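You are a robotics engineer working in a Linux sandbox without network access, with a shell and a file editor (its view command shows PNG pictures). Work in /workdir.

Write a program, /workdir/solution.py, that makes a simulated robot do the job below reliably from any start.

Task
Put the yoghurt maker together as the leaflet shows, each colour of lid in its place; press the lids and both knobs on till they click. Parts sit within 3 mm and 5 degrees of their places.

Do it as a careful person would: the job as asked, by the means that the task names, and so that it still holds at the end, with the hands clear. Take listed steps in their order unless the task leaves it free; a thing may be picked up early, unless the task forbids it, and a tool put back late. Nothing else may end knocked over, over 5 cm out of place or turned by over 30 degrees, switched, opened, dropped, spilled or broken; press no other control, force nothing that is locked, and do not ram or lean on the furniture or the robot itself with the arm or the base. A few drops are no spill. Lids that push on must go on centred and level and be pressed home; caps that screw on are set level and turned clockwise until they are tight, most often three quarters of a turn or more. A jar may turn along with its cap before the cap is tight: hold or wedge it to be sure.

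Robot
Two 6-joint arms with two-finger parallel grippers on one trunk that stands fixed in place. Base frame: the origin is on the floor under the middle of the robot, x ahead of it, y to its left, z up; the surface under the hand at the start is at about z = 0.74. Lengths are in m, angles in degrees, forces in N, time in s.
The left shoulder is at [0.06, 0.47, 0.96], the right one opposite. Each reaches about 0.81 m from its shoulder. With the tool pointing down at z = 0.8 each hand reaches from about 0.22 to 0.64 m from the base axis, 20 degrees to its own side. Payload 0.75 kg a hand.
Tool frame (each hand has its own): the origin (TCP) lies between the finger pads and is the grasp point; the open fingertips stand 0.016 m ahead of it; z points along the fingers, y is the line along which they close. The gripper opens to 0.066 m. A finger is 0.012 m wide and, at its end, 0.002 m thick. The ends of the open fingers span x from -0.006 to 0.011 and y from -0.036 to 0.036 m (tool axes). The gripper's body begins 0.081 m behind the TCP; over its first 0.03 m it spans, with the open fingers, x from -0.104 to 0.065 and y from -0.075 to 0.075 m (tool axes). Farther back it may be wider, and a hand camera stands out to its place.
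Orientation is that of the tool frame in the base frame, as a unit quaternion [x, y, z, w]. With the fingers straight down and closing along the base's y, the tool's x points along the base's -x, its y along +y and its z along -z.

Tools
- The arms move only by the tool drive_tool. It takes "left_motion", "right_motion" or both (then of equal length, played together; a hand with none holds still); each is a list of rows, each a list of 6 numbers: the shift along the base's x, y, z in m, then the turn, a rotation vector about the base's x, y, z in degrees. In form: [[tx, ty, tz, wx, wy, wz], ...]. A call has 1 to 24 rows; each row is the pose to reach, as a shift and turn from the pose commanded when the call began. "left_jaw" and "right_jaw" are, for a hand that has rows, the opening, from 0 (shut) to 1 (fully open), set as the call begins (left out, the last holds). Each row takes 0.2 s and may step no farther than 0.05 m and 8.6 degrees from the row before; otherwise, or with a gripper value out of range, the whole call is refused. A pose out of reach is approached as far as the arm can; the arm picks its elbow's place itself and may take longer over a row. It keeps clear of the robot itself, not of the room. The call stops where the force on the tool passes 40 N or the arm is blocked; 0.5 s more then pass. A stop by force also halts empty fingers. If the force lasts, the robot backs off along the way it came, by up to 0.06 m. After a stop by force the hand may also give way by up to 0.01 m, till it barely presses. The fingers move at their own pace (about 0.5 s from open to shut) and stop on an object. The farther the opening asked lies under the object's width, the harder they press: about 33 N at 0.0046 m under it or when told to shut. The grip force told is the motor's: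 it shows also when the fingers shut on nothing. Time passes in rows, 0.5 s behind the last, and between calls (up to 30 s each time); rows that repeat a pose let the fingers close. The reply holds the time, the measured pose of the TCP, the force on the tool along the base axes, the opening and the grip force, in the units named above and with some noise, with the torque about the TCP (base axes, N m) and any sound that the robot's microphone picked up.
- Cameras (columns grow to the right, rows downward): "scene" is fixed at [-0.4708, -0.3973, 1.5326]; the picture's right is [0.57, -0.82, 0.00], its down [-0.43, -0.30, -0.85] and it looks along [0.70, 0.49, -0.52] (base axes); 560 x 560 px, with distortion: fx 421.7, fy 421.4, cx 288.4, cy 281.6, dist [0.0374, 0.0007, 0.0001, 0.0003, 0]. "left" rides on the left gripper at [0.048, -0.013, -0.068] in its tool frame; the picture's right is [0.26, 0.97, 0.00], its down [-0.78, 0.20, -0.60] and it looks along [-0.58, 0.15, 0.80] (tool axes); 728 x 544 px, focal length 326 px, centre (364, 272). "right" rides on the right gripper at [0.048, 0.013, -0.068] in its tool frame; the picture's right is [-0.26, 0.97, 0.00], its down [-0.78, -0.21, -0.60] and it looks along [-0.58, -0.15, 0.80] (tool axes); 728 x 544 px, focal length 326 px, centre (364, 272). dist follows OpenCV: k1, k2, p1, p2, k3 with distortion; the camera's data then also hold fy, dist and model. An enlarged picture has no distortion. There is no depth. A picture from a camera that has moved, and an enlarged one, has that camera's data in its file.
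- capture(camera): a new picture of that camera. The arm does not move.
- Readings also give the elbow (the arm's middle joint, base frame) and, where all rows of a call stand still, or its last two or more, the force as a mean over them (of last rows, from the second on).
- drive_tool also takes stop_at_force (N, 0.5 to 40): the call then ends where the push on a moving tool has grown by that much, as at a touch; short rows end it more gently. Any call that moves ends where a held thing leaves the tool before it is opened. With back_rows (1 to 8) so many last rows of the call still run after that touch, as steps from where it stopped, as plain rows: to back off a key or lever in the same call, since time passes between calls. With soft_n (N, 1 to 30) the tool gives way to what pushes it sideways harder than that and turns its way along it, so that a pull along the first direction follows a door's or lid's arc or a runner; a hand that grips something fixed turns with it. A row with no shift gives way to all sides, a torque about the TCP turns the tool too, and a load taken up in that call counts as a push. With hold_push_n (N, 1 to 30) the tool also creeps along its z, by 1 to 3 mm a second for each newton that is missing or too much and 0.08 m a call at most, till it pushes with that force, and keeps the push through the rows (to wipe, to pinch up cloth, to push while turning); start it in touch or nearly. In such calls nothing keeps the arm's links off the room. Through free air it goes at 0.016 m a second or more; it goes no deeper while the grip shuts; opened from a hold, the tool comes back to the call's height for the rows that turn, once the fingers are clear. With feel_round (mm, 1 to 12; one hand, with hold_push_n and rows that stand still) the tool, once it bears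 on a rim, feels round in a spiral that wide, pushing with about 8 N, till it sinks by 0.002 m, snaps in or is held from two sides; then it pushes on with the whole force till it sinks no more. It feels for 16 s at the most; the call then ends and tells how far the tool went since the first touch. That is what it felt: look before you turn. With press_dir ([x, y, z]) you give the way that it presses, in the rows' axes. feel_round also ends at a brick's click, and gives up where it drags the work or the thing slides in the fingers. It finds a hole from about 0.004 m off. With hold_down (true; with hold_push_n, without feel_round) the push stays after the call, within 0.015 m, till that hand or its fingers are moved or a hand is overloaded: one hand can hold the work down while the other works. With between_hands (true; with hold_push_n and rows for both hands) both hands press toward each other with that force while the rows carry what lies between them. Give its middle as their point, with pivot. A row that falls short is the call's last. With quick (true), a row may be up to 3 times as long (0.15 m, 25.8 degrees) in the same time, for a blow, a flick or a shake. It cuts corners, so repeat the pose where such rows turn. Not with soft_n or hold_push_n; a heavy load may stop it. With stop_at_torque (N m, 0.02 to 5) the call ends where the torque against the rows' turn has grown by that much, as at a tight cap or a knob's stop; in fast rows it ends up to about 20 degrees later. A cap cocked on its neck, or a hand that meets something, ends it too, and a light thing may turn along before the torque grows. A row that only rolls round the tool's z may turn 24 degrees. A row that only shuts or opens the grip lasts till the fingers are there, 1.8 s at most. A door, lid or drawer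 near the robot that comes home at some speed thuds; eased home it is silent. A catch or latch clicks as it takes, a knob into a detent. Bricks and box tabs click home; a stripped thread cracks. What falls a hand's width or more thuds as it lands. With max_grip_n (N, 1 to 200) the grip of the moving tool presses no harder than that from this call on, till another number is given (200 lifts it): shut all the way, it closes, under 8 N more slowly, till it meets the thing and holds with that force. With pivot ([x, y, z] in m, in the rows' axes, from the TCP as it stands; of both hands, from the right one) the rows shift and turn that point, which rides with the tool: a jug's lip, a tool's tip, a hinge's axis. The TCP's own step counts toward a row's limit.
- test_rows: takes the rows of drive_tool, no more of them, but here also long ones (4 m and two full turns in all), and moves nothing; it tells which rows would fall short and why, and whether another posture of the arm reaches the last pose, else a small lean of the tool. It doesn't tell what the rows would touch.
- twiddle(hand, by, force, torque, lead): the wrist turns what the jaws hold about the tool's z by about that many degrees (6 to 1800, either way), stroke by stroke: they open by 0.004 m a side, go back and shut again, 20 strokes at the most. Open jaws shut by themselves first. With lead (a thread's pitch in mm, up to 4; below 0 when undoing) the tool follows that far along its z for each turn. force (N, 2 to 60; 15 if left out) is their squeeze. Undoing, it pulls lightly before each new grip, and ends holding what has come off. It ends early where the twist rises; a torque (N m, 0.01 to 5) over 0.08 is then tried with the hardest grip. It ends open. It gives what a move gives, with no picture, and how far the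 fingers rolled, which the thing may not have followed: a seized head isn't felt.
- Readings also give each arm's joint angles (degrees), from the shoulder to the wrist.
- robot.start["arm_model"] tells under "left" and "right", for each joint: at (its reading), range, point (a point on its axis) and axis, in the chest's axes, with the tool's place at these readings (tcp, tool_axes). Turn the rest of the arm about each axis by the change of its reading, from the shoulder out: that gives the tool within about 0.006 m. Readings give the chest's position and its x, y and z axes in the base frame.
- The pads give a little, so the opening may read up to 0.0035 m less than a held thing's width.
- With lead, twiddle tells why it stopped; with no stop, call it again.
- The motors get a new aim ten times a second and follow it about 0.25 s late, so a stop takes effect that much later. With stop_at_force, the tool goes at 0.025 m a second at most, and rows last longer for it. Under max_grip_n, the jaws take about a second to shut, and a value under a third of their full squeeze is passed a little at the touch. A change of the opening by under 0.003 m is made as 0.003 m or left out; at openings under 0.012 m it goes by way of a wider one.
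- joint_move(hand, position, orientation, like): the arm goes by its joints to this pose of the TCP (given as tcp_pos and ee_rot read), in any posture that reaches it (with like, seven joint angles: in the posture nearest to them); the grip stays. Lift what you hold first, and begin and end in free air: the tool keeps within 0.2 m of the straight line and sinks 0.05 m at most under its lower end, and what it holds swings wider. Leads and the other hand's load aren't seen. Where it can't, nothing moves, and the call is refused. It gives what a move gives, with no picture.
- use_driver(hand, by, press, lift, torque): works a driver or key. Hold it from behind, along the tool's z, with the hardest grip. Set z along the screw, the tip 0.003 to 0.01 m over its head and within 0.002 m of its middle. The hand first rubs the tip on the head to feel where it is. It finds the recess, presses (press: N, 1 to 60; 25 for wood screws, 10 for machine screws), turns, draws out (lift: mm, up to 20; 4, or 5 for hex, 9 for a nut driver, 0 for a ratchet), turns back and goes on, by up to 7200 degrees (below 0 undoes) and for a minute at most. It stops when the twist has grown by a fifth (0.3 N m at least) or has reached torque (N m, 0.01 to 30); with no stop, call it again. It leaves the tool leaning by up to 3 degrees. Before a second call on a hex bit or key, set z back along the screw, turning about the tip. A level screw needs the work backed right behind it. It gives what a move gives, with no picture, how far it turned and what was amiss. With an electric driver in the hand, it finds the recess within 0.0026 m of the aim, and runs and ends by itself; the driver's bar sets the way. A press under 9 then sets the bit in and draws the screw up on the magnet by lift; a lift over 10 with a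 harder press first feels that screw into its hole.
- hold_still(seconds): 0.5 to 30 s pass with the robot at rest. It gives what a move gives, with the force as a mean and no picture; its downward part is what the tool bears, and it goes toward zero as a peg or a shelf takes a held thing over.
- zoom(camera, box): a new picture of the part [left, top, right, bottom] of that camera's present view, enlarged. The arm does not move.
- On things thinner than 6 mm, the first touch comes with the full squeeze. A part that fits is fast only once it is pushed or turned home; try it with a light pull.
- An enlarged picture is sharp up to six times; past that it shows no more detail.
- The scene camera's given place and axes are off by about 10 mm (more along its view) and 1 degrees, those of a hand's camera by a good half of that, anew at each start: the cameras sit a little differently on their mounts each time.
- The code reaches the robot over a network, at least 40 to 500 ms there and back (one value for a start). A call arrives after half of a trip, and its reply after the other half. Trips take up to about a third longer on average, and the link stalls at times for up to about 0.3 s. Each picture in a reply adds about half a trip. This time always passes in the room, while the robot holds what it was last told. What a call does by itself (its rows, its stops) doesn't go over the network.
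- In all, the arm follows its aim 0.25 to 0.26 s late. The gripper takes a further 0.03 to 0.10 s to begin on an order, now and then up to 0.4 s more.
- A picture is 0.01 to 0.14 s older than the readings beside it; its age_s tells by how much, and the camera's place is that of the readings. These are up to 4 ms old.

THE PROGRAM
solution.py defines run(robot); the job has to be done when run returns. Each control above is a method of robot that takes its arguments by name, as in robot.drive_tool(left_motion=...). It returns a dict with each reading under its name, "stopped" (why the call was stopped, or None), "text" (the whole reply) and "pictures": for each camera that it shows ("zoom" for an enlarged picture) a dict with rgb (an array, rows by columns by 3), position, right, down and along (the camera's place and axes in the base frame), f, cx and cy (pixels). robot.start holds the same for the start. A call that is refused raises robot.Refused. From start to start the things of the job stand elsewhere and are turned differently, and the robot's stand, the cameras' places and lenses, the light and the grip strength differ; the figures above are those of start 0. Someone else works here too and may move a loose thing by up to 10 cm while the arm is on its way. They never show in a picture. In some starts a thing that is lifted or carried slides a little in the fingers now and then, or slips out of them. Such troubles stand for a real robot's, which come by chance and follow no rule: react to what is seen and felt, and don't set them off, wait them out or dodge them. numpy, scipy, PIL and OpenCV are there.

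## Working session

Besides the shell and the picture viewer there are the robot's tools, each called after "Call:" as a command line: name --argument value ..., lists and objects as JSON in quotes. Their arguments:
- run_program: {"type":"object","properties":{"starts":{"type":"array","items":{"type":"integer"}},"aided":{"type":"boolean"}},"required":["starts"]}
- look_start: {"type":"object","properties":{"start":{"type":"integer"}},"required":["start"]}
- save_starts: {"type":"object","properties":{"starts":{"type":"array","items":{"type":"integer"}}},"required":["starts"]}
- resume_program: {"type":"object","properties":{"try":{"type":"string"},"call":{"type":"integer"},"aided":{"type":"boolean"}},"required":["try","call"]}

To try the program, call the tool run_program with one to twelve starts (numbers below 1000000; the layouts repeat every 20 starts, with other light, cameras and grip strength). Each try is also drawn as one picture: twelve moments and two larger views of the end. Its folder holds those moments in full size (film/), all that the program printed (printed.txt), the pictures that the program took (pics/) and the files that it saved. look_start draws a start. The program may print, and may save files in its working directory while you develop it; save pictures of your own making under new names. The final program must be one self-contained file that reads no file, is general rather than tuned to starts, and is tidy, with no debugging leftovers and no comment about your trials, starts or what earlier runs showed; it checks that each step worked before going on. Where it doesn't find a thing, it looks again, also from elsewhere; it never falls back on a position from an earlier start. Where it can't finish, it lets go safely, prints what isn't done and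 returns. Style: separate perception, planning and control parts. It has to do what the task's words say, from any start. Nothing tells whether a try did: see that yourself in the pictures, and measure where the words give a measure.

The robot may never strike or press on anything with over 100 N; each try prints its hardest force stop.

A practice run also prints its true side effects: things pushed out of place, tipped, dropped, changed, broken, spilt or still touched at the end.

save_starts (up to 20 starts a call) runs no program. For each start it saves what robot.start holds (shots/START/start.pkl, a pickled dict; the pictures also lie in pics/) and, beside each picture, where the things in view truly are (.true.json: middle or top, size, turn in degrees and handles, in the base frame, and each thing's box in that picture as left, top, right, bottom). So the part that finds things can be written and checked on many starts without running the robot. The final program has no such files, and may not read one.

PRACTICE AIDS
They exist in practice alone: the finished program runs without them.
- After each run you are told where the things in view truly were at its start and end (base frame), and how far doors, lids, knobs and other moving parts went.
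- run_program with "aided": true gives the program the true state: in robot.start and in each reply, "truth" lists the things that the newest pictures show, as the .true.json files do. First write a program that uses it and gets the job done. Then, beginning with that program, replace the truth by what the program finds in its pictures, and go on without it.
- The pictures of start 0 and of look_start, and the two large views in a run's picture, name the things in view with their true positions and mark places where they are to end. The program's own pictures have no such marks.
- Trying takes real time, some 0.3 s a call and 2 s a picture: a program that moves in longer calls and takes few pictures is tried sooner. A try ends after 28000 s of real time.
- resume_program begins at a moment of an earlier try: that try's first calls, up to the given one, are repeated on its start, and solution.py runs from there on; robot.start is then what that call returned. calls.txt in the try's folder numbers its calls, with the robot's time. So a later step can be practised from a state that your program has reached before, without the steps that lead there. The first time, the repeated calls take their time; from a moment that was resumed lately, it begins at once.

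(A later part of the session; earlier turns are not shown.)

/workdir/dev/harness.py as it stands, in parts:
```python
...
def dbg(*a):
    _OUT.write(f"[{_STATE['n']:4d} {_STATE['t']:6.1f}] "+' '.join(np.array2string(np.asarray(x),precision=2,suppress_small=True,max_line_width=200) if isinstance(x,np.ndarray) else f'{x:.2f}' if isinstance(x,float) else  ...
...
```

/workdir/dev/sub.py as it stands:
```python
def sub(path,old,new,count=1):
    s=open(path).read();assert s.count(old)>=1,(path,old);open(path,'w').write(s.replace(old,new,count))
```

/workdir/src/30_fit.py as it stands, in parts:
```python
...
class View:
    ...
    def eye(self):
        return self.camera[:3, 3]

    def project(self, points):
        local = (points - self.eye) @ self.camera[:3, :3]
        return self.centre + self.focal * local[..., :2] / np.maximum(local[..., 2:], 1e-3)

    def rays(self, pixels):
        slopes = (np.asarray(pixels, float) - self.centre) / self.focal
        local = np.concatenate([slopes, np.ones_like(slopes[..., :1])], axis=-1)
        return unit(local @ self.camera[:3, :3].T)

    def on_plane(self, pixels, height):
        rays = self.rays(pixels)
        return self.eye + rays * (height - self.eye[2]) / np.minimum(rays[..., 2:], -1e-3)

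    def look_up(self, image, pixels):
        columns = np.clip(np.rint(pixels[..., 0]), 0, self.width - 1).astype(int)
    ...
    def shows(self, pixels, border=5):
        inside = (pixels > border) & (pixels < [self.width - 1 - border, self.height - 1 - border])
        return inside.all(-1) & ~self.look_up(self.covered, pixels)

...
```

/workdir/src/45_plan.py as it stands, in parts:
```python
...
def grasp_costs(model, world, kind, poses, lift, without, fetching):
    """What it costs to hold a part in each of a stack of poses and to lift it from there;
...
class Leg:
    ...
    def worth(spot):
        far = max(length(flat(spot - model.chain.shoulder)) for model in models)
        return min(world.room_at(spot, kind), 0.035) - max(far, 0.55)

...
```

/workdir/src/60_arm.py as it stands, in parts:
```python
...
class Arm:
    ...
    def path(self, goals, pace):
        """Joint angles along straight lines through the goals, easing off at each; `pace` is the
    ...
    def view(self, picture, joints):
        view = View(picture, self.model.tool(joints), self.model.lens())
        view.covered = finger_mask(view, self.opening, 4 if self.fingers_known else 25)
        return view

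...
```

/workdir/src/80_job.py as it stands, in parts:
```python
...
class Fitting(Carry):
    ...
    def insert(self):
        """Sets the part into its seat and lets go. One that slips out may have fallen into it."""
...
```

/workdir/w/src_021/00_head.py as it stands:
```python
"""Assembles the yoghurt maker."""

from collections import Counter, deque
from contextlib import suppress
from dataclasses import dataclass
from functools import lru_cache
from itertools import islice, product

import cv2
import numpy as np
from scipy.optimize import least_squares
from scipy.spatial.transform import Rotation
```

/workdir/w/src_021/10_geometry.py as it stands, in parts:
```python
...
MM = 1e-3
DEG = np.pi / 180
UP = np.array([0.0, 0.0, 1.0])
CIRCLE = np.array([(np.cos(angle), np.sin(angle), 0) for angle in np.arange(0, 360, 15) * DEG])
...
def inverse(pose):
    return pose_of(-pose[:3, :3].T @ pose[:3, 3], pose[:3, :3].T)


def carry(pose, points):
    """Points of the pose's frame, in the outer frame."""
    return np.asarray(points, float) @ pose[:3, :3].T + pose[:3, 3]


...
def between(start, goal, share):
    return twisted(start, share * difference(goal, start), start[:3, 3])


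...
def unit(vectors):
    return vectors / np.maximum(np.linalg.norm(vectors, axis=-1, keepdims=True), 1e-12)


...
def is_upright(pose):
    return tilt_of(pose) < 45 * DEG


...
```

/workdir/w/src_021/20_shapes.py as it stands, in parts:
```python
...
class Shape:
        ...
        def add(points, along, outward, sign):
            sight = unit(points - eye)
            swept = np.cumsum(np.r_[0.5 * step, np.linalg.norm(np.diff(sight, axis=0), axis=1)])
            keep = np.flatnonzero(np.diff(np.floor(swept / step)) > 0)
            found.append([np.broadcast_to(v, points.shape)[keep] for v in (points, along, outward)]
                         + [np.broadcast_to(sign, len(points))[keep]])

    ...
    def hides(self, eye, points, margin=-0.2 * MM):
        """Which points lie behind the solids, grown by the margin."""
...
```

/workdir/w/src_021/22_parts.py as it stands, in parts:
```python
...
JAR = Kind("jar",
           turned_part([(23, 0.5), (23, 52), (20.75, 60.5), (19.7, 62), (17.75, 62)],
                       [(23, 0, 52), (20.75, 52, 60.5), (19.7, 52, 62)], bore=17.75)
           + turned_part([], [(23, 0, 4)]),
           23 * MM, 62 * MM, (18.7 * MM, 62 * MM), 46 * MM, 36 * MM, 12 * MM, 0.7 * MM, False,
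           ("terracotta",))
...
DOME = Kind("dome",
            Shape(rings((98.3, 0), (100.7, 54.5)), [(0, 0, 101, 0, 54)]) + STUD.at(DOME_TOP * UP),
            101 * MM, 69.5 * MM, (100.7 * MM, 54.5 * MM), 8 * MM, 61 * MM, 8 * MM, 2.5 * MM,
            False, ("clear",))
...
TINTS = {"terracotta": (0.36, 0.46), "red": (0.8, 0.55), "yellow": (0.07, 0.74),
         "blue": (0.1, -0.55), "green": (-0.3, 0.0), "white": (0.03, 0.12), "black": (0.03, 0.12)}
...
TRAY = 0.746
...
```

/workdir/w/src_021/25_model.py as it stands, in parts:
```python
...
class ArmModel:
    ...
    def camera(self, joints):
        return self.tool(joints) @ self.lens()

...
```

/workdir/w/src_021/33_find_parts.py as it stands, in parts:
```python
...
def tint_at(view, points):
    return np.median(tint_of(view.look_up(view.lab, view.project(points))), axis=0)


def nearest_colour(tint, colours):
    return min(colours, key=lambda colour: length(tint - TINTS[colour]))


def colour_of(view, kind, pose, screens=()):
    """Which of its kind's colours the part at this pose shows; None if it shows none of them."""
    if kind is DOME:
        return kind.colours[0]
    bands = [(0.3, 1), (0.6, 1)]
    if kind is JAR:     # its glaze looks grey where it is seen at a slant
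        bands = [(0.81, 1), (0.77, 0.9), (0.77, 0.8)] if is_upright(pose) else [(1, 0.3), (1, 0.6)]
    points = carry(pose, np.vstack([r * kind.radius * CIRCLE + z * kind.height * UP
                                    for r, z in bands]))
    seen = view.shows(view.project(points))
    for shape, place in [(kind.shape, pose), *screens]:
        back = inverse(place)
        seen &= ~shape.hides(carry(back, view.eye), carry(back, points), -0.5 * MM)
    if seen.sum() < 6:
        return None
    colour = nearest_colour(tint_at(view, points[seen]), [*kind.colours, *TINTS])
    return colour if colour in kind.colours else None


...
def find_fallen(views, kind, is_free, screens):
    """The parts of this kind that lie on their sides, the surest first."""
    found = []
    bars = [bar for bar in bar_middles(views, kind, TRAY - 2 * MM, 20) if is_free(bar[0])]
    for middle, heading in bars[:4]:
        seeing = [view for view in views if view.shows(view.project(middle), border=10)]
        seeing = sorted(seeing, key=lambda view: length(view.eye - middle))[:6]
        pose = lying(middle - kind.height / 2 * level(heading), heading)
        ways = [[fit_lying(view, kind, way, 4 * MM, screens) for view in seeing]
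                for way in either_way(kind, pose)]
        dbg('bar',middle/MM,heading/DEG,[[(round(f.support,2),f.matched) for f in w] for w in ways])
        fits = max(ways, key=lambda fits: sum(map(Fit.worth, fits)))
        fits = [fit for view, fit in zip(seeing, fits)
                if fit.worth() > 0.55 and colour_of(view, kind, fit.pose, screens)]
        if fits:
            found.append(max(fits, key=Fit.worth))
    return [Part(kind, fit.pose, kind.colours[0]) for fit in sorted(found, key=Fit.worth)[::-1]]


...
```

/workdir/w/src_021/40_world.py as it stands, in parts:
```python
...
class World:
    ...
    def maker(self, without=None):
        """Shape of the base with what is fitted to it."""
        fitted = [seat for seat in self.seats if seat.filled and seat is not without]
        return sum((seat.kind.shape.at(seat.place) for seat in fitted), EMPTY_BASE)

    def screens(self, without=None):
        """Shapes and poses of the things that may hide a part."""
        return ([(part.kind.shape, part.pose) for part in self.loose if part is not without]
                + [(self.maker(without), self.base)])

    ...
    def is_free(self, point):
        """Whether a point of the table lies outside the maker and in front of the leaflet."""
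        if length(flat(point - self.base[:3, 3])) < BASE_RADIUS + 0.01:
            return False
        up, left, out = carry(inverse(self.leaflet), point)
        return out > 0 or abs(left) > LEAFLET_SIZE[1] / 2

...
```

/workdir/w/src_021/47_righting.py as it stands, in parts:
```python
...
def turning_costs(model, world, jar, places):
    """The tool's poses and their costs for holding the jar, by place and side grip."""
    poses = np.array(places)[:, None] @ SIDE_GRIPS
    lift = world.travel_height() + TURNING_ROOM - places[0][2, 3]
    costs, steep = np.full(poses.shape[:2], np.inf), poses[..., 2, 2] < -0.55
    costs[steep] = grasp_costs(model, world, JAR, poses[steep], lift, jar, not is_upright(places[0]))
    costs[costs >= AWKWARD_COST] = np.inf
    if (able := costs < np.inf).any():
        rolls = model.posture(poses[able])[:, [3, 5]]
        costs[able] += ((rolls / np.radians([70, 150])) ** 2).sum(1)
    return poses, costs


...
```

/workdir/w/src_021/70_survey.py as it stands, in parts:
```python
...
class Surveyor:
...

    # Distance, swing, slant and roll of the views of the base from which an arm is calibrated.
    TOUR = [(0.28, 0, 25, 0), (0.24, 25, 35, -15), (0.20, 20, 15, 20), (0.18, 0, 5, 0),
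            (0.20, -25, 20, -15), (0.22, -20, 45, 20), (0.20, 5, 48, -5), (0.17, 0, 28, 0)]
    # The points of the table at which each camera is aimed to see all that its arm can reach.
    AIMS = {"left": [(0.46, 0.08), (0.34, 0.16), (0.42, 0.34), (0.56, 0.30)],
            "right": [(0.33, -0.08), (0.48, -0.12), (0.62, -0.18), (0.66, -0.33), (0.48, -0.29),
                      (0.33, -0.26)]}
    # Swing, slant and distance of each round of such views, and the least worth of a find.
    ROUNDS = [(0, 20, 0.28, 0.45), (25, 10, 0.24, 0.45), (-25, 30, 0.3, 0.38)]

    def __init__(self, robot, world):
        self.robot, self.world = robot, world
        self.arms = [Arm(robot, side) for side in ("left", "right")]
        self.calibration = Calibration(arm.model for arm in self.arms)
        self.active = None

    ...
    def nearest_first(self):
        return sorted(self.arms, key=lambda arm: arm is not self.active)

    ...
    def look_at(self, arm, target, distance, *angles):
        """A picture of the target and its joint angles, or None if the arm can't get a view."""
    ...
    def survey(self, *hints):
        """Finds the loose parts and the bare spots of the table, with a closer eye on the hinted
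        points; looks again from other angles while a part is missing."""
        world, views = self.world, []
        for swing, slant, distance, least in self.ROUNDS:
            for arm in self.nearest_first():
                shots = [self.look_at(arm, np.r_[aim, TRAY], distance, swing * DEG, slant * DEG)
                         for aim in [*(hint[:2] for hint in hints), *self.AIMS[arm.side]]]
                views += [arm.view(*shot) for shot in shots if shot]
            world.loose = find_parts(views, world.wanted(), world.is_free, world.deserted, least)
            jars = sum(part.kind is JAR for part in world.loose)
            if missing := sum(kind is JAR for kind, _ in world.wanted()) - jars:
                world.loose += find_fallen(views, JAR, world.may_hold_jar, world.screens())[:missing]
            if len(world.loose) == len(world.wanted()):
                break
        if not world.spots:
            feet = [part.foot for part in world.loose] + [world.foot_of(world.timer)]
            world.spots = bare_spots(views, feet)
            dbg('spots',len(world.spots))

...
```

```bash
cd /workdir && cat src/80_job.py; cat dev/harness.py
```

```text
# ---------------------------------------------------------------------------
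# Control: fetching and fitting the parts.
# ---------------------------------------------------------------------------

TOUCH = 24      # N; the joints' friction alone can read as two thirds of this


class Slip(Trouble):
    """A part has left the fingers."""


class Rethink(Exception):
    """A part is found lying otherwise than a leg was planned for."""


class Carry:
    """One leg's work for one arm: taking a part and setting it down again."""

    def __init__(self, surveyor, arm, leg):
        self.surveyor, self.world, self.arm, self.leg = surveyor, surveyor.world, arm, leg
        self.part, self.kind = leg.part, leg.part.kind
        self.headroom = 0 if is_upright(leg.part.pose) else TURNING_ROOM

    @property
    def foot(self):
        return (self.arm.pose @ self.arm.held)[:3, 3]

    def holding(self, like, foot):
        return holding(self.arm.held, like, foot)

    def aloft(self, point):
        return np.r_[point[:2], self.world.travel_height() + self.headroom]

    def take(self):
        """Grasps and lifts the part."""
        self.grasp(self.sight_part(), self.part.pose)
        self.world.loose.remove(self.part)
        if is_upright(self.part.pose):
            self.world.add_spot(self.part.foot)
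        self.lift()

    def sight_part(self):
        """Looks at the part from close above; gives the pose in which to grasp it."""
        world, arm, part, kind = self.world, self.arm, self.part, self.kind
        rise = sighting_rise(kind)
        high = max(world.travel_height() + 5 * MM - carry(self.leg.take, PINCH)[2], rise)
        self.surveyor.use(arm)
        self.surveyor.travel(arm, backed(self.leg.take, high), backed(self.leg.take, rise), rest=2,
                             opening=FULL_OPENING)
        view = arm.look()
        fit = fit_loose(view, part, world.screens(part))
        dbg('sighted',fit.support,fit.matched,(fit.pose[:3,3]-part.foot)/MM,fit.pose[2,3]/MM,colour_of(view,kind,fit.pose))
        if not fit.good(0.45, 40) or colour_of(view, kind, fit.pose) != part.colour:
            world.deserted.append(part)
            raise Trouble(f"the {kind.name} has gone from its place")
        if self.surveyor.base_is_gone(view):
            raise Trouble("the base has gone from its place")
        change, part.pose = fit.pose @ inverse(part.pose), fit.pose
        if length(turn_vector(change[:3, :3])) > 25 * DEG:
            raise Rethink
        return change @ self.leg.take

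    def grasp(self, goal, pose):
        """Lowers the open fingers to the goal, and shuts them on the part that has this pose."""
        arm, kind = self.arm, self.kind
        above = backed(goal, kind.height - kind.tips + 6 * MM)
        for _ in range(3):
            arm.move(above, pace=0.015, opening=wide_for(kind))
            dbg('above',(carry(above,PINCH)-carry(arm.pose,PINCH))/MM)
            arm.aim(PINCH, carry(above, PINCH), 2.5 * MM, above)
            arm.move(goal, pace=0.012, stop_at_force=TOUCH)
            dbg('down',(carry(goal,PINCH)-carry(arm.pose,PINCH))/MM)
            arm.settle(goal, PINCH, 1.4 * MM)
            dbg('settled',(carry(goal,PINCH)-carry(arm.pose,PINCH))/MM)
            if length(carry(goal, PINCH) - carry(arm.pose, PINCH)) < 3.5 * MM:
                break
        else:
            self.world.snags.extend(carry(arm.pose, finger_sections(arm.opening)[:, 0].mean(1)))
            raise Trouble(f"something keeps the fingers from the {kind.name}")
        arm.set_opening(0)
        dbg('gripped',arm.opening/MM,arm.reply[arm.side+'_grip_force'])
        if abs(arm.opening - kind.width) > 4 * MM:
            raise Trouble(f"the fingers missed the {kind.name}")
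        arm.held = inverse(arm.pose) @ pose
        arm.held[1, 3] = 0

    def lift(self):
        self.arm.rise(self.arm.held[:3, 3], self.aloft(self.foot)[2])
        self.check_grip()

    def check_grip(self):
        if self.arm.opening < self.kind.width / 2:
            self.arm.held = None
            raise Slip(f"the {self.kind.name} has slipped from the fingers")

    def look_over(self, like, foot, target):
        """Brings the part near this foot, to where the camera sees the target, and measures how
        the part lies in the fingers. Gives the picture, and the part as a screen in it."""
        arm = self.arm
        over = self.holding(like, self.aloft(foot))
        self.surveyor.use(arm)
        self.surveyor.travel(arm, overlook(arm.model, self.world, over, target), rest=2)
        self.check_grip()
        view = arm.look()
        for doubt in (1, 3):
            fit = fit_held(view, self.kind, arm.held, doubt)
            dbg('held',fit.support,fit.matched,difference(inverse(view.tool)@fit.pose,arm.held)/np.repeat([MM,DEG],3),arm.opening/MM)
            if fit.good(0.5 if doubt == 1 else 0.4, 30):
                arm.held = inverse(view.tool) @ fit.pose
                break
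        return view, [(self.kind.shape, view.tool @ arm.held)]

    def relay(self):
        """Sets the part down on the leg's spot."""
        like, spot = self.leg.leave, self.leg.spot
        if self.surveyor.base_is_gone(*self.look_over(like, spot, spot)):
            self.surveyor.find_base_again()
            raise Trouble("the base has gone from its place")
        self.put_down(like, spot)

    def put_down(self, like, spot):
        """Lowers the part till it rests on the spot, with the tool turned much like this."""
        arm = self.arm
        arm.move(self.holding(like, self.aloft(spot)))
        self.check_grip()
        arm.move(self.holding(like, spot + 10 * MM * UP), stop_at_force=TOUCH)
        if self.foot[2] < spot[2] + 20 * MM:
            arm.move(self.holding(like, spot - 1 * MM * UP), pace=0.006)
        for _ in range(2):
            if 1 * MM < self.foot[2] - spot[2] < 10 * MM:
                arm.dip(arm.held[:3, 3], spot[2] - 1 * MM)
        dbg('put',(self.foot-spot)/MM,np.array(arm.reply[arm.side+'_wrist_force']))
        self.check_grip()
        if self.foot[2] > spot[2] + 5 * MM:
            raise Trouble(f"something is in the way under the {self.kind.name}")
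        self.part.pose = resting(arm.pose @ arm.held, np.r_[self.foot[:2], spot[2]])
        self.world.loose.append(self.part)
        self.let_go()

    def let_go(self):
        """Opens the fingers and draws them up clear of everything."""
        arm = self.arm
        arm.held = None
        arm.set_opening(max(wide_for(self.kind), arm.opening))
        arm.rise(PINCH, self.world.travel_height() + 8 * MM)

    def give_up(self):
        """Leaves the hand empty and clear; a part that it still holds is set down first."""
        places = parking_places(self.world, self.leg) if self.arm.held is not None else ()
        for like, spot in islice(places, 4):
            with suppress(Trouble):
                self.lift()
                self.look_over(like, spot, spot)
                self.put_down(like, spot)
            if self.arm.held is None:
                break
        self.let_go()


class Fitting(Carry):
    """A carry that ends with the part home in its seat."""

    PUSHES = (30, 35, 35)       # N, till the part clicks
    NUDGES = [(0, 0, 0)] * 3 + [1.5 * MM * level(angle * DEG) for angle in (0, 180, 90, 270)]

    def __init__(self, surveyor, arm, leg, seat):
        super().__init__(surveyor, arm, leg)
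        self.seat = seat

    def clicked(self):
        return "snap" in self.arm.sounds

    def insert(self):
        """Sets the part into its seat and lets go. One that slips out may have fallen into it."""
        self.arm.sounds = ""
        with suppress(Slip):
            for nudge in self.NUDGES:
                home = self.sight_seat() + nudge
                if self.enter(home) and self.push_home(home):
                    break
                self.lift()
            else:
                raise Trouble(f"the {self.seat.name} does not go in")
        self.seat.filled = True
        self.let_go()

    def sight_seat(self):
        """Looks at the seat past the held part; gives the point for the part's foot."""
        world, seat = self.world, self.seat
        view, screens = self.look_over(self.leg.leave, world.foot_of(seat), world.aim_for(seat))
        if not self.surveyor.track_base(view, screens):
            self.surveyor.find_base_again()
            raise Trouble("the base has gone from its place")
        if tilt_of(self.leg.leave @ self.arm.held) > 8 * DEG:
            raise Trouble(f"the {self.kind.name} has turned in the fingers")
        if seat.under:
            foot = world.foot_of(seat.under)
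            fit = fit_in_play(view, seat.under.kind, foot, screens + world.screens(seat.under))
            dbg('under',fit.support,fit.matched,(fit.pose[:3,3]-foot)/MM)
            if fit.good(0.55, 40):
                return world.foot_of(seat) + flat(fit.pose[:3, 3] - foot)
        return world.foot_of(seat)

    def enter(self, home):
        """Lowers the part into the mouth of its seat, and tells whether it went in."""
        arm, point, mouth = self.arm, self.arm.held[:3, 3], home + self.kind.lead * UP
        slope = arm.model.levers(arm.joints, point)[Arm.SHOULDER[0]]
        top, near, hover = (self.holding(self.leg.leave, place) for place in (
            self.aloft(home), mouth + 15 * MM * UP, mouth + 7 * MM * slope / slope[2]))
        arm.move(top, near)
        self.check_grip()
        for _ in range(4):
            arm.move(hover, pace=0.01)
            if 3.5 * MM < self.foot[2] - mouth[2] < 11 * MM:
                break
        dbg('hover',(self.foot-home)/MM)
        arm.aim(point, mouth, 0.6 * MM, hover)
        dbg('aimed',(self.foot-home)/MM,tilt_of(arm.pose@arm.held)/DEG)
        arm.dip(point, mouth[2] - 5.5 * MM)
        dbg('dipped',(self.foot-home)/MM,tilt_of(arm.pose@arm.held)/DEG,np.array(arm.reply[arm.side+'_wrist_force']))
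        if self.foot[2] > mouth[2] - 3 * MM:
            arm.press(shifted(arm.pose, -2 * MM * UP), point, 6)
            dbg('urged',(self.foot-home)/MM,tilt_of(arm.pose@arm.held)/DEG,np.array(arm.reply[arm.side+'_wrist_force']))
        self.check_grip()
        return self.foot[2] < mouth[2] - 2.5 * MM or self.clicked()

    def push_home(self, home):
        """Presses the part till it clicks, or eases it down; tells whether it is to stay."""
        arm, kind = self.arm, self.kind
        for force in self.PUSHES if kind.clicks else (4, 8):
            off = flat(self.foot - home)
            off = unit(off) * min(length(off), kind.play + 1.2 * MM)
            goal = self.holding(arm.pose, home + off - 1 * MM * UP)
            arm.press(goal, carry(arm.held, kind.tips * UP), force)
            dbg('pressed',force,(self.foot-home)/MM,tilt_of(arm.pose@arm.held)/DEG,np.array(arm.reply[arm.side+'_wrist_force']),arm.opening/MM)
            if self.clicked() if kind.clicks else self.foot[2] < home[2] + 2 * MM:
                return True
        return self.foot[2] < home[2] + 0.45 * kind.lead

    def confirm(self):
        """Makes sure by sight that the part is home. One that has not clicked or stands proud
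        is pressed with the fingertips; one that has missed its seat is fitted anew."""
        world, seat, kind = self.world, self.seat, self.kind
        for force in (*self.PUSHES, None):
            pose = self.surveyor.inspect(self.arm, seat)
            if pose is None:
                break
            if world.sits(seat, pose) and (self.clicked() or not kind.clicks or force is None):
                return
            if force is None:
                break
            if kind.clicks and (self.clicked() or world.offset(seat, pose)[2] < kind.lead / 2):
                self.press_top(pose, force)
            else:
                seat.filled = False
                self.grasp_again(pose)
                self.lift()
                self.insert()
        if not self.clicked():
            seat.filled = False
            raise Trouble(f"the {seat.name} is not in its place")

    def press_top(self, pose, force):
        """Presses on the middle of the part with the shut fingers."""
        arm, rotation = self.arm, self.leg.leave[:3, :3]
        tip, top = lowest_tip(rotation), carry(pose, self.kind.height * UP)
        high, hover, low = (pose_of(place - rotation @ tip, rotation)
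                            for place in (self.aloft(top), top + 6 * MM * UP, top - 1 * MM * UP))
        self.surveyor.travel(arm, high, opening=0)
        arm.move(hover, pace=0.01)
        arm.aim(tip, top, 1.5 * MM, hover)
        arm.press(low, tip, force)
        arm.move(high)

    def grasp_again(self, pose):
        """Grasps the part where it is seen on the base."""
        middle = self.kind.tips * UP
        goal = shifted(self.leg.leave, carry(pose, middle) - middle - self.world.foot_of(self.seat))
        high = self.aloft(carry(goal, PINCH)) + 15 * MM * UP
        self.surveyor.travel(self.arm, shifted(goal, high - carry(goal, PINCH)))
        self.grasp(goal, pose)

    def centre_dome(self):
        """Slides the dome by its knob to the middle of the play that it has on the base."""
        world, arm = self.world, self.arm
        for _ in range(5):
            pose = self.surveyor.inspect(arm, world.dome)
            if pose is None or length(flat(world.offset(world.dome, pose))) < 1.5 * MM:
                return
            home = world.foot_of(self.seat)
            dbg('NOTE centring',world.offset(world.dome,pose)/MM)
            self.grasp_again(standing(home + flat(world.offset(world.dome, pose))))
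            arm.settle(self.holding(arm.pose, home), arm.held[:3, 3], 0.6 * MM)
            self.let_go()


class Assembler:
    """Brings the parts to their seats, one at a time and in the leaflet's order."""

    LEGS = 7
    SETBACKS = 7        # in a row

    def __init__(self, robot):
        self.world = World()
        self.surveyor = Surveyor(robot, self.world)
        self.arms = {arm.model: arm for arm in self.surveyor.arms}
        self.last_taken = []    # where the last part was to be taken

    def assemble(self):
        self.surveyor.read_leaflet(self.surveyor.calibrate())
        self.surveyor.find_box()
        self.surveyor.survey()
        self.work()

    def work(self):
        setbacks = 0
        while empty := self.world.next_seats():
            try:
                if setbacks:
                    self.surveyor.find_base_again()
                    self.surveyor.survey(*self.last_taken)
                self.fill(next_seat(self.arms, self.world, empty))
                setbacks = 0
            except Trouble as trouble:
                dbg('TROUBLE',trouble)
                setbacks += 1
                if setbacks > self.SETBACKS:
                    raise Failure(str(trouble)) from trouble
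                print(f"Looking again: {trouble}.")

    def fill(self, seat):
        """Brings a part to the seat, by way of the table where one grasp will not do."""
        for _ in range(self.LEGS):
            leg = righting_leg(self.arms, self.world) or plan_leg(self.arms, self.world, seat)
            if leg is None:
                break
            self.last_taken = [leg.part.foot]
            job = Fitting(self.surveyor, self.arms[leg.model], leg, seat)
            dbg('=====',seat.name,seat.colour,job.arm.side,'tilt',TILTS[leg.tilt]/DEG if leg.tilt is not None else 'TURN','from',leg.part.foot/MM,'spot',leg.spot)
            try:
                job.take()
                if leg.spot is not None:
                    job.relay()
                    continue
                job.insert()
                job.confirm()
                if seat is self.world.handle:
                    job.centre_dome()
                return
            except Rethink:
                job.give_up()
            except (Trouble, Failure):
                job.give_up()
                raise
        raise Trouble(f"no way was found to fit the {seat.name}")

    def withdraw(self):
        """Takes both hands away from the work."""
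        for arm in self.surveyor.nearest_first():
            with suppress(Trouble):
                self.surveyor.rest(arm)


def run(robot):
    assembler = Assembler(robot)
    try:
        assembler.assemble()
        print("The yoghurt maker is put together.")
    except (Trouble, Failure) as mishap:
        left = ", ".join(seat.name for seat in assembler.world.seats if not seat.filled)
        print(f"Stopped: {mishap}. Not fitted: {left}.")
    assembler.withdraw()

# ---- development harness (not part of the final program) ----
import pickle as _pickle, time as _time, traceback as _tb
_LOG=[];_FITS=[];_OUT=open('log.txt','w');_STATE=dict(t=0,n=0,truth={},pic=None)
def dbg(*a):
    _OUT.write(f"[{_STATE['n']:4d} {_STATE['t']:6.1f}] "+' '.join(np.array2string(np.asarray(x),precision=2,suppress_small=True,max_line_width=200) if isinstance(x,np.ndarray) else f'{x:.2f}' if isinstance(x,float) else str(x) for x in a)+'\n');_OUT.flush()
_SEEN=[]
def _watch():
    # reports loose things that are tilted or stand where none of their kind was before
    for t in _STATE['truth']:
        c=np.array(t['centre']);tl=t.get('tilt',0)
        if not any(n==t['name'] and np.linalg.norm(c-p)<.004 and abs(tl-l)<4 for n,p,l in _SEEN):
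            _SEEN.append((t['name'],c,tl))
            if _STATE['n']>58 and (c[2]<.81 or tl>5) or 'maker'==t['name'][-5:]:dbg('      truth',t['name'],c*1e3,'tilt',tl,'yaw',t['yaw'])
class _Spy:
    def __init__(s,robot):
        s._r=robot;s.start=robot.start;s.Refused=robot.Refused;s._rec('start',{},robot.start)
    def _rec(s,name,k,r):
        q={a:b for a,b in r.items() if a!='pictures'};q['pictures']={}
        for c,p in r.get('pictures',{}).items():
            p['id']=(len(_LOG),c);q['pictures'][c]=dict(p,rgb=cv2.imencode('.png',p['rgb'],[cv2.IMWRITE_PNG_COMPRESSION,1])[1])
        _STATE['n']=len(_LOG);_STATE['t']=r.get('t',_STATE['t']);_LOG.append(dict(name=name,k=k,r=q))
        if 'truth' in r:
            T=r['truth'];_STATE['truth']=T if isinstance(T,list) else T['things']
        if name!='start':
            extra=[l for l in r.get('text','').split('\n') if l and not l.startswith(('stops so far','t:','left_','right_','chest','left j','right j','head pan'))]
            _watch()
            if name!='capture' and (extra or r.get('stopped')):dbg("   >>",name,[l.replace("the force on the tool changed by as much as was asked; the commanded pose now lies on the row's line, as far along as the tool got","touch") for l in extra])
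    def __getattr__(s,name):
        def f(**k):
            r=getattr(s._r,name)(**k);s._rec(name,k,r);return r
        return f
_vinit=View.__init__
def _vi(self,picture,*a):_vinit(self,picture,*a);self.id=picture.get('id')
View.__init__=_vi
_ofit=EdgeFitter.fit
def _fit(self,*a,**k):
    f=_ofit(self,*a,**k);v=self.view
    _FITS.append(dict(id=v.id,camera=v.camera,covered=np.packbits(v.covered) if not _FITS or _FITS[-1]['id']!=v.id else None,shape=vars(self.shape),expected=self.expected,twists=self.twists,screens=[(vars(a),b) for a,b in self.screens],fit=vars(f),n=_STATE['n']))
    return f
EdgeFitter.fit=_fit
_run=run
def run(robot):
    t0=_time.time()
    try:_run(_Spy(robot))
    except Exception:
        dbg(_tb.format_exc());print(_tb.format_exc()[-1200:])
    finally:
        import resource;dbg('real',_time.time()-t0,'cpu',_time.process_time(),'MB',resource.getrusage(0).ru_maxrss//1024);_pickle.dump((_LOG,_FITS),open('log.pkl','wb'))

# checkpoints: the Assembler's state is pickled before each fill, for resume_program
_ofill=Assembler.fill
def _fill(self,seat):
    import io
    f=io.BytesIO();_dump(self,f);open(f"state_{_STATE['n']}.pkl",'wb').write(f.getvalue())
    return _ofill(self,seat)
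def _dump(obj,f):
    class P(_pickle.Pickler):
        def persistent_id(s,o):
            if isinstance(o,_Spy):return 'robot'
            if isinstance(o,Kind):return 'K'+o.name
            if isinstance(o,type) and globals().get(o.__name__) is o and o.__module__==__name__:return 'C'+o.__name__
            if isinstance(o,dict) and 'text' in o:return 'reply'
    P(f,2).dump(obj)
def _load(path,robot):
    class U(_pickle.Unpickler):
        def persistent_load(s,i):
            if i=='robot':return robot
            if i=='reply':return robot.start
            if i[0]=='C':return globals()[i[1:]]
            return [k for k in globals().values() if isinstance(k,Kind) and k.name==i[1:]][0]
    import io
    return U(io.BytesIO(path)).load()
Assembler.fill=_fill
```

```bash
cd /workdir && cat dev/sub.py && cp -r src w/src_023 && cat > w/ed1.py <<'EOF'
import sys; sys.path.insert(0,'dev')
from sub import sub
sub('src/33_find_parts.py','''    if kind is DOME:
        return kind.colours[0]
    bands = [(0.3, 1), (0.6, 1)]
    if kind is JAR:     # its glaze looks grey where it is seen at a slant
        bands = [(0.81, 1), (0.77, 0.9), (0.77, 0.8)] if is_upright(pose) else [(1, 0.3), (1, 0.6)]
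    points = carry(pose, np.vstack([r * kind.radius * CIRCLE + z * kind.height * UP
                                    for r, z in bands]))
    seen = view.shows(view.project(points))
    for shape, place in [(kind.shape, pose), *screens]:
        back = inverse(place)
        seen &= ~shape.hides(carry(back, view.eye), carry(back, points), -0.5 * MM)
    if seen.sum() < 6:
        return None
    colour = nearest_colour(tint_at(view, points[seen]), [*kind.colours, *TINTS])
    return colour if colour in kind.colours else None
''','''    def shown_by(circles):
        points = carry(pose, np.vstack([r * kind.radius * CIRCLE + z * kind.height * UP
                                        for r, z in circles]))
        seen = view.shows(view.project(points))
        for shape, place in [(kind.shape, pose), *screens]:
            back = inverse(place)
            seen &= ~shape.hides(carry(back, view.eye), carry(back, points), -0.5 * MM)
        if seen.sum() < 6:
            return None
        return nearest_colour(tint_at(view, points[seen]), [*kind.colours, *TINTS])

    if kind is DOME:
        return kind.colours[0]
    top, mouth, wall = ([(0.3, 1), (0.6, 1)], [(0.81, 1), (0.77, 0.9), (0.77, 0.8)],
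                        [(1, 0.3), (1, 0.6)])
    # A jar's glaze looks grey wherever it is seen at a slant, so either of two faces will do.
    faces = [top] if kind is not JAR else [mouth, wall] if is_upright(pose) else [wall]
    return next((colour for colour in map(shown_by, faces) if colour in kind.colours), None)
''')
sub('src/33_find_parts.py','fit.worth() > 0.55 and colour_of','fit.worth() > 0.64 and colour_of')
sub('src/70_survey.py','''    # Swing, slant and distance of each round''','''    OUTSKIRTS = {"left": [(0.66, 0.38), (0.50, 0.50), (0.30, 0.42)],
                 "right": [(0.36, -0.45), (0.55, -0.48), (0.76, -0.42), (0.72, -0.20)]}
    # Swing, slant and distance of each round''')
sub('src/70_survey.py','''        points; looks again from other angles while a part is missing."""
        world, views = self.world, []
        for swing, slant, distance, least in self.ROUNDS:
            for arm in self.nearest_first():
                shots = [self.look_at(arm, np.r_[aim, TRAY], distance, swing * DEG, slant * DEG)
                         for aim in [*(hint[:2] for hint in hints), *self.AIMS[arm.side]]]
                views''','''        points; looks again, from other angles and farther out, while a part is missing."""
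        world, views = self.world, []
        for swing, slant, distance, least in self.ROUNDS:
            farther_out = bool(views)
            for arm in self.nearest_first():
                aims = [hint[:2] for hint in hints] + self.AIMS[arm.side]
                if farther_out:
                    aims += self.OUTSKIRTS[arm.side]
                shots = [self.look_at(arm, np.r_[aim, TRAY], distance, swing * DEG, slant * DEG)
                         for aim in aims]
                views''')
EOF
python3 w/ed1.py && sed -n '/def survey/,/def learn_fingers/p' src/70_survey.py; cat w/core.py; cat exp/lay.py
```

```text
def sub(path,old,new,count=1):
    s=open(path).read();assert s.count(old)>=1,(path,old);open(path,'w').write(s.replace(old,new,count))
    def survey(self, *hints):
        """Finds the loose parts and the bare spots of the table, with a closer eye on the hinted
        points; looks again, from other angles and farther out, while a part is missing."""
        world, views = self.world, []
        for swing, slant, distance, least in self.ROUNDS:
            farther_out = bool(views)
            for arm in self.nearest_first():
                aims = [hint[:2] for hint in hints] + self.AIMS[arm.side]
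                if farther_out:
                    aims += self.OUTSKIRTS[arm.side]
                shots = [self.look_at(arm, np.r_[aim, TRAY], distance, swing * DEG, slant * DEG)
                         for aim in aims]
                views += [arm.view(*shot) for shot in shots if shot]
            world.loose = find_parts(views, world.wanted(), world.is_free, world.deserted, least)
            jars = sum(part.kind is JAR for part in world.loose)
            if missing := sum(kind is JAR for kind, _ in world.wanted()) - jars:
                world.loose += find_fallen(views, JAR, world.may_hold_jar, world.screens())[:missing]
            if len(world.loose) == len(world.wanted()):
                break
        if not world.spots:
            feet = [part.foot for part in world.loose] + [world.foot_of(world.timer)]
            world.spots = bare_spots(views, feet)
            dbg('spots',len(world.spots))

    def learn_fingers(self, arm):
import glob,sys,pickle
for _f in sorted(glob.glob('/workdir/src/*.py')):
    exec(compile(open(_f).read(),_f,'exec'))
from mont import mont
np.set_printoptions(precision=2,suppress=True,linewidth=200)
def campose(pic): return pose_of(pic['position'],Rotation.from_matrix(np.column_stack([pic['right'],pic['down'],pic['along']])).as_matrix())
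def dark_mask(v,thr=19):
    m=(v.lab[...,0]<thr).astype(np.uint8)
    m=cv2.morphologyEx(m,cv2.MORPH_OPEN,np.ones((13,13),np.uint8))
    n,l=cv2.connectedComponents(m);keep=set(l[-1])|set(l[:,0])|set(l[:,-1]);keep.discard(0)
    return cv2.dilate(np.isin(l,list(keep)).astype(np.uint8),np.ones((15,15),np.uint8))>0
def draw(v,shape,pose,im=None,col=(0,255,0),screens=()):
    im=v.rgb.copy() if im is None else im
    f=EdgeFitter(v,shape,pose,np.eye(6),screens,spacing=6)
    for u in f.samples(np.zeros(6))[1]: cv2.circle(im,(int(u[0]*16),int(u[1]*16)),12,col,-1,cv2.LINE_AA,4)
    return im
def load(run):
    import os
    d=sorted(glob.glob(f'/workdir/runs/{run}*'))[0] if not os.path.isdir(run) else run
    L,F=pickle.load(open(d+'/log.pkl','rb'));return d,L,F
def getpic(L,id):
    p=L[id[0]]['r']['pictures'][id[1]];return dict(p,rgb=cv2.imdecode(p['rgb'],1),id=id)
def mkview(L,id,camera,covered=None):
    v=View(getpic(L,id),np.eye(4),camera);v.id=id
    if covered is not None: v.covered=covered if covered.dtype==bool else np.unpackbits(covered)[:v.height*v.width].reshape(v.height,v.width)>0
    return v
def dbg(*a):print(*[np.round(x,2) if isinstance(x,(np.ndarray,float)) else x for x in a])
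def state(run,call):
    import io
    class U(pickle.Unpickler):
        def persistent_load(s,i):
            if i in('robot','reply'):return None
            if i[0]=='C':return globals()[i[1:]]
            return [k for k in globals().values() if isinstance(k,Kind) and k.name==i[1:]][0]
    return U(open(glob.glob(f'/workdir/runs/{run}*')[0]+f'/state_{call}.pkl','rb')).load()

def _forget(A,jar):
    A.world.loose.remove(jar);A.last_taken=[jar.foot+np.r_[_rng.normal(0,.03,2),0]]
    A.surveyor.survey(*A.last_taken)
def _lay(A):
    w=A.world;jars=[p for p in w.loose if p.kind is JAR and is_upright(p.pose)]
    for _ in range(300):
        jar=jars[_rng.integers(len(jars))];model=list(A.arms)[int(_rng.random()<.7)]
        spot=w.spots[_rng.integers(len(w.spots))] if _rng.random()<.5 else jar.foot
        if spot[1]>.12:continue
        h=_rng.uniform(0,2*np.pi);place=lying(spot+JAR.radius*UP-JAR.height/2*level(h),h)
        if min(w.room_at(carry(place,z*UP),JAR,jar) for z in(.015,.047))<.004:continue
        lp,lc=turning_costs(model,w,jar,[place])
        if not (lc<np.inf).any():continue
        stood=[standing(jar.foot,g) for g in HEADINGS];tp,tc=turning_costs(model,w,jar,stood)
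        tc[~(model.stretch(backed(tp,.08))<model.REACH[1])]=np.inf
        tc[w.hand_gaps(backed(tp,.03),FULL_OPENING,jar).min(-1)<.003]=np.inf
        c=tc+lc
        if c.min()>5:continue
        i,g=np.unravel_index(c.argmin(),c.shape)
        leg=Leg(0,model,jar,None,tp[i,g],lp[0,g],place[:3,3]);job=Carry(A.surveyor,A.arms[model],leg);job.headroom=TURNING_ROOM
        dbg('===== LAY',job.arm.side,jar.foot/MM,place[:3,3]/MM,h/DEG)
        goal=job.sight_part();job.grasp(goal,standing(jar.foot,HEADINGS[i]));w.loose.remove(jar);w.add_spot(jar.foot);job.lift();job.relay()
        return _forget(A,jar)
    dbg('NOTE no lay')
def _far(A):
    w=A.world;model=list(A.arms)[1]
    for _ in range(100):
        a=_rng.uniform(0,35)*DEG;spot=np.r_[(model.chain.shoulder+_rng.uniform(.725,.76)*level(a))[:2],TABLE]
        if w.clearance(spot+.06*UP)<.06 or not w.is_free(spot):continue
        there=Stances(model,w,JAR,spot,Part(JAR,standing(spot),''))
        legs=[best_leg(model,p,Stances(model,w,JAR,p.foot,p),there,spot) for p in w.loose if p.kind is JAR and is_upright(p.pose)]
        leg=min(legs,key=lambda l:l.cost)
        if leg.cost<np.inf:
            dbg('===== FAR',spot/MM,TILTS[leg.tilt]/DEG);job=Carry(A.surveyor,A.arms[model],leg);job.take();job.relay()
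            return _forget(A,leg.part)
    dbg('NOTE no far')
_todo={1:_lay,3:_lay,4:_far,5:_lay};_plain=Assembler.fill
def _staged(A,seat):
    act=_todo.pop(sum(s.filled for s in A.world.jars),None)
    if act:
        try:act(A)
        except Trouble as t:
            dbg('NOTE setup failed',t)
            for arm in A.arms.values():
                if arm.pose[2,3]<.85 or arm.held is not None:arm.held=None;arm.set_opening(FULL_OPENING);arm.rise(PINCH,.86)
            raise
    _plain(A,seat)
Assembler.fill=_staged
def run(robot):
    global _rng
    _rng=np.random.default_rng(int(abs(robot.start['left_tcp_pos'][0])*1e6))
    A=Assembler(robot);S=A.surveyor;w=A.world
    S.read_leaflet(S.calibrate());S.find_box();S.survey()
    w.steps=[w.jars]
    try:A.work();print('jars done')
    except Failure as e:print('Stopped',e)
    A.withdraw()
```

```bash
cd /workdir && cat > dev/final.sh <<'EOF'
#!/bin/bash
# the final program: src only, without the logging lines
cd /workdir; cat src/*.py | grep -v '^ *dbg(' | sed -e :a -e '/^\n*$/{$d;N;ba' -e '}' > ${1:-solution.py}; python3 -m py_compile ${1:-solution.py} && wc -l ${1:-solution.py}
EOF
chmod +x dev/final.sh; dev/final.sh w/final.py; awk 'length>100{print FILENAME": "FNR": "length}' w/final.py; python3 -m pyflakes w/final.py 2>&1 | head; python3 -m pycodestyle --version; python3 --version
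cat > w/unused.py <<'EOF'
import ast,re,collections
s=open('w/final.py').read();t=ast.parse(s)
names=set()
for n in ast.walk(t):
    if isinstance(n,(ast.FunctionDef,ast.ClassDef)):names.add(n.name)
    if isinstance(n,ast.Name) and isinstance(n.ctx,ast.Store):names.add(n.id)
    if isinstance(n,ast.Attribute) and isinstance(n.ctx,ast.Store):names.add(n.attr)
    if isinstance(n,ast.arg):names.add(n.arg)
    if isinstance(n,ast.alias):names.add(n.asname or n.name)
loads=collections.Counter()
for n in ast.walk(t):
    if isinstance(n,ast.Name) and isinstance(n.ctx,ast.Load):loads[n.id]+=1
    if isinstance(n,ast.Attribute) and isinstance(n.ctx,ast.Load):loads[n.attr]+=1
print('never loaded:',sorted(x for x in names if not loads[x]))
for f in ast.walk(t):
    if isinstance(f,ast.FunctionDef):
        st={n.id for n in ast.walk(f) if isinstance(n,ast.Name) and isinstance(n.ctx,ast.Store)}|{a.arg for a in f.args.args}
        ld={n.id for n in ast.walk(f) if isinstance(n,ast.Name) and isinstance(n.ctx,ast.Load)}
        if st-ld-{'_','self'}:print(f.name,st-ld-{'_','self'})
EOF
python3 w/unused.py
```

```text
2299 w/final.py
w/final.py: 1504: 101
w/final.py: 1886: 101
python3.13: No module named pyflakes
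Python 3.13.15
never loaded: ['_', '__add__', 'on_plane']
is_free {'up'}
python3.13: No module named pycodestyle
```

```bash
cd /workdir && cat > w/ed2.py <<'EOF'
import sys; sys.path.insert(0,'dev')
from sub import sub
sub('src/30_fit.py','''    def on_plane(self, pixels, height):
        rays = self.rays(pixels)
        return self.eye + rays * (height - self.eye[2]) / np.minimum(rays[..., 2:], -1e-3)

''','')
sub('src/30_fit.py','''    def rays(self, pixels):
        slopes = (np.asarray(pixels, float) - self.centre) / self.focal
        local = np.concatenate([slopes, np.ones_like(slopes[..., :1])], axis=-1)
        return unit(local @ self.camera[:3, :3].T)

''','')
sub('src/40_world.py','up, left, out = carry(inverse(self.leaflet), point)\n        return out','_, left, out = carry(inverse(self.leaflet), point)\n        return out')
sub('src/47_righting.py','''    costs[steep] = grasp_costs(model, world, JAR, poses[steep], lift, jar, not is_upright(places[0]))
''','''    fetching = not is_upright(places[0])
    costs[steep] = grasp_costs(model, world, JAR, poses[steep], lift, jar, fetching)
''')
sub('src/70_survey.py','''                world.loose += find_fallen(views, JAR, world.may_hold_jar, world.screens())[:missing]
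''','''                fallen = find_fallen(views, JAR, world.may_hold_jar, world.screens())
                world.loose += fallen[:missing]
''')
sub('src/00_head.py','"""Assembles the yoghurt maker."""','''"""Puts the yoghurt maker together as its leaflet shows.

The leaflet's order is: timer knob, seven jars, their lids, dome, dome knob. Where each colour of
lid goes is read from its view from above.

Perception fits the edges of known shapes to the pictures of the hands' cameras. Pictures of the
base from all sides first give the errors of the arms' readings, so that the rest of the program
works with true poses.

Planning keeps a model of the table and picks the arm, the grasp and, where one grasp will not do,
a spot on which a part is set down in between.

Control looks at a part just before it is taken, at how it lies in the fingers, and at its seat;
it presses what clicks till the click is heard, and looks at the result. Where anything is amiss,
the hand is emptied, the table is looked over again and the step is planned anew.
"""''')
EOF
python3 w/ed2.py; grep -n "rays\|on_plane" src/*.py; dev/final.sh w/final.py; awk 'length>100{print FILENAME": "FNR": "length}' w/final.py; python3 w/unused.py; dev/build.sh exp/lay.py
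```

```text
2307 w/final.py
never loaded: ['_', '__add__']
2465 solution.py
```

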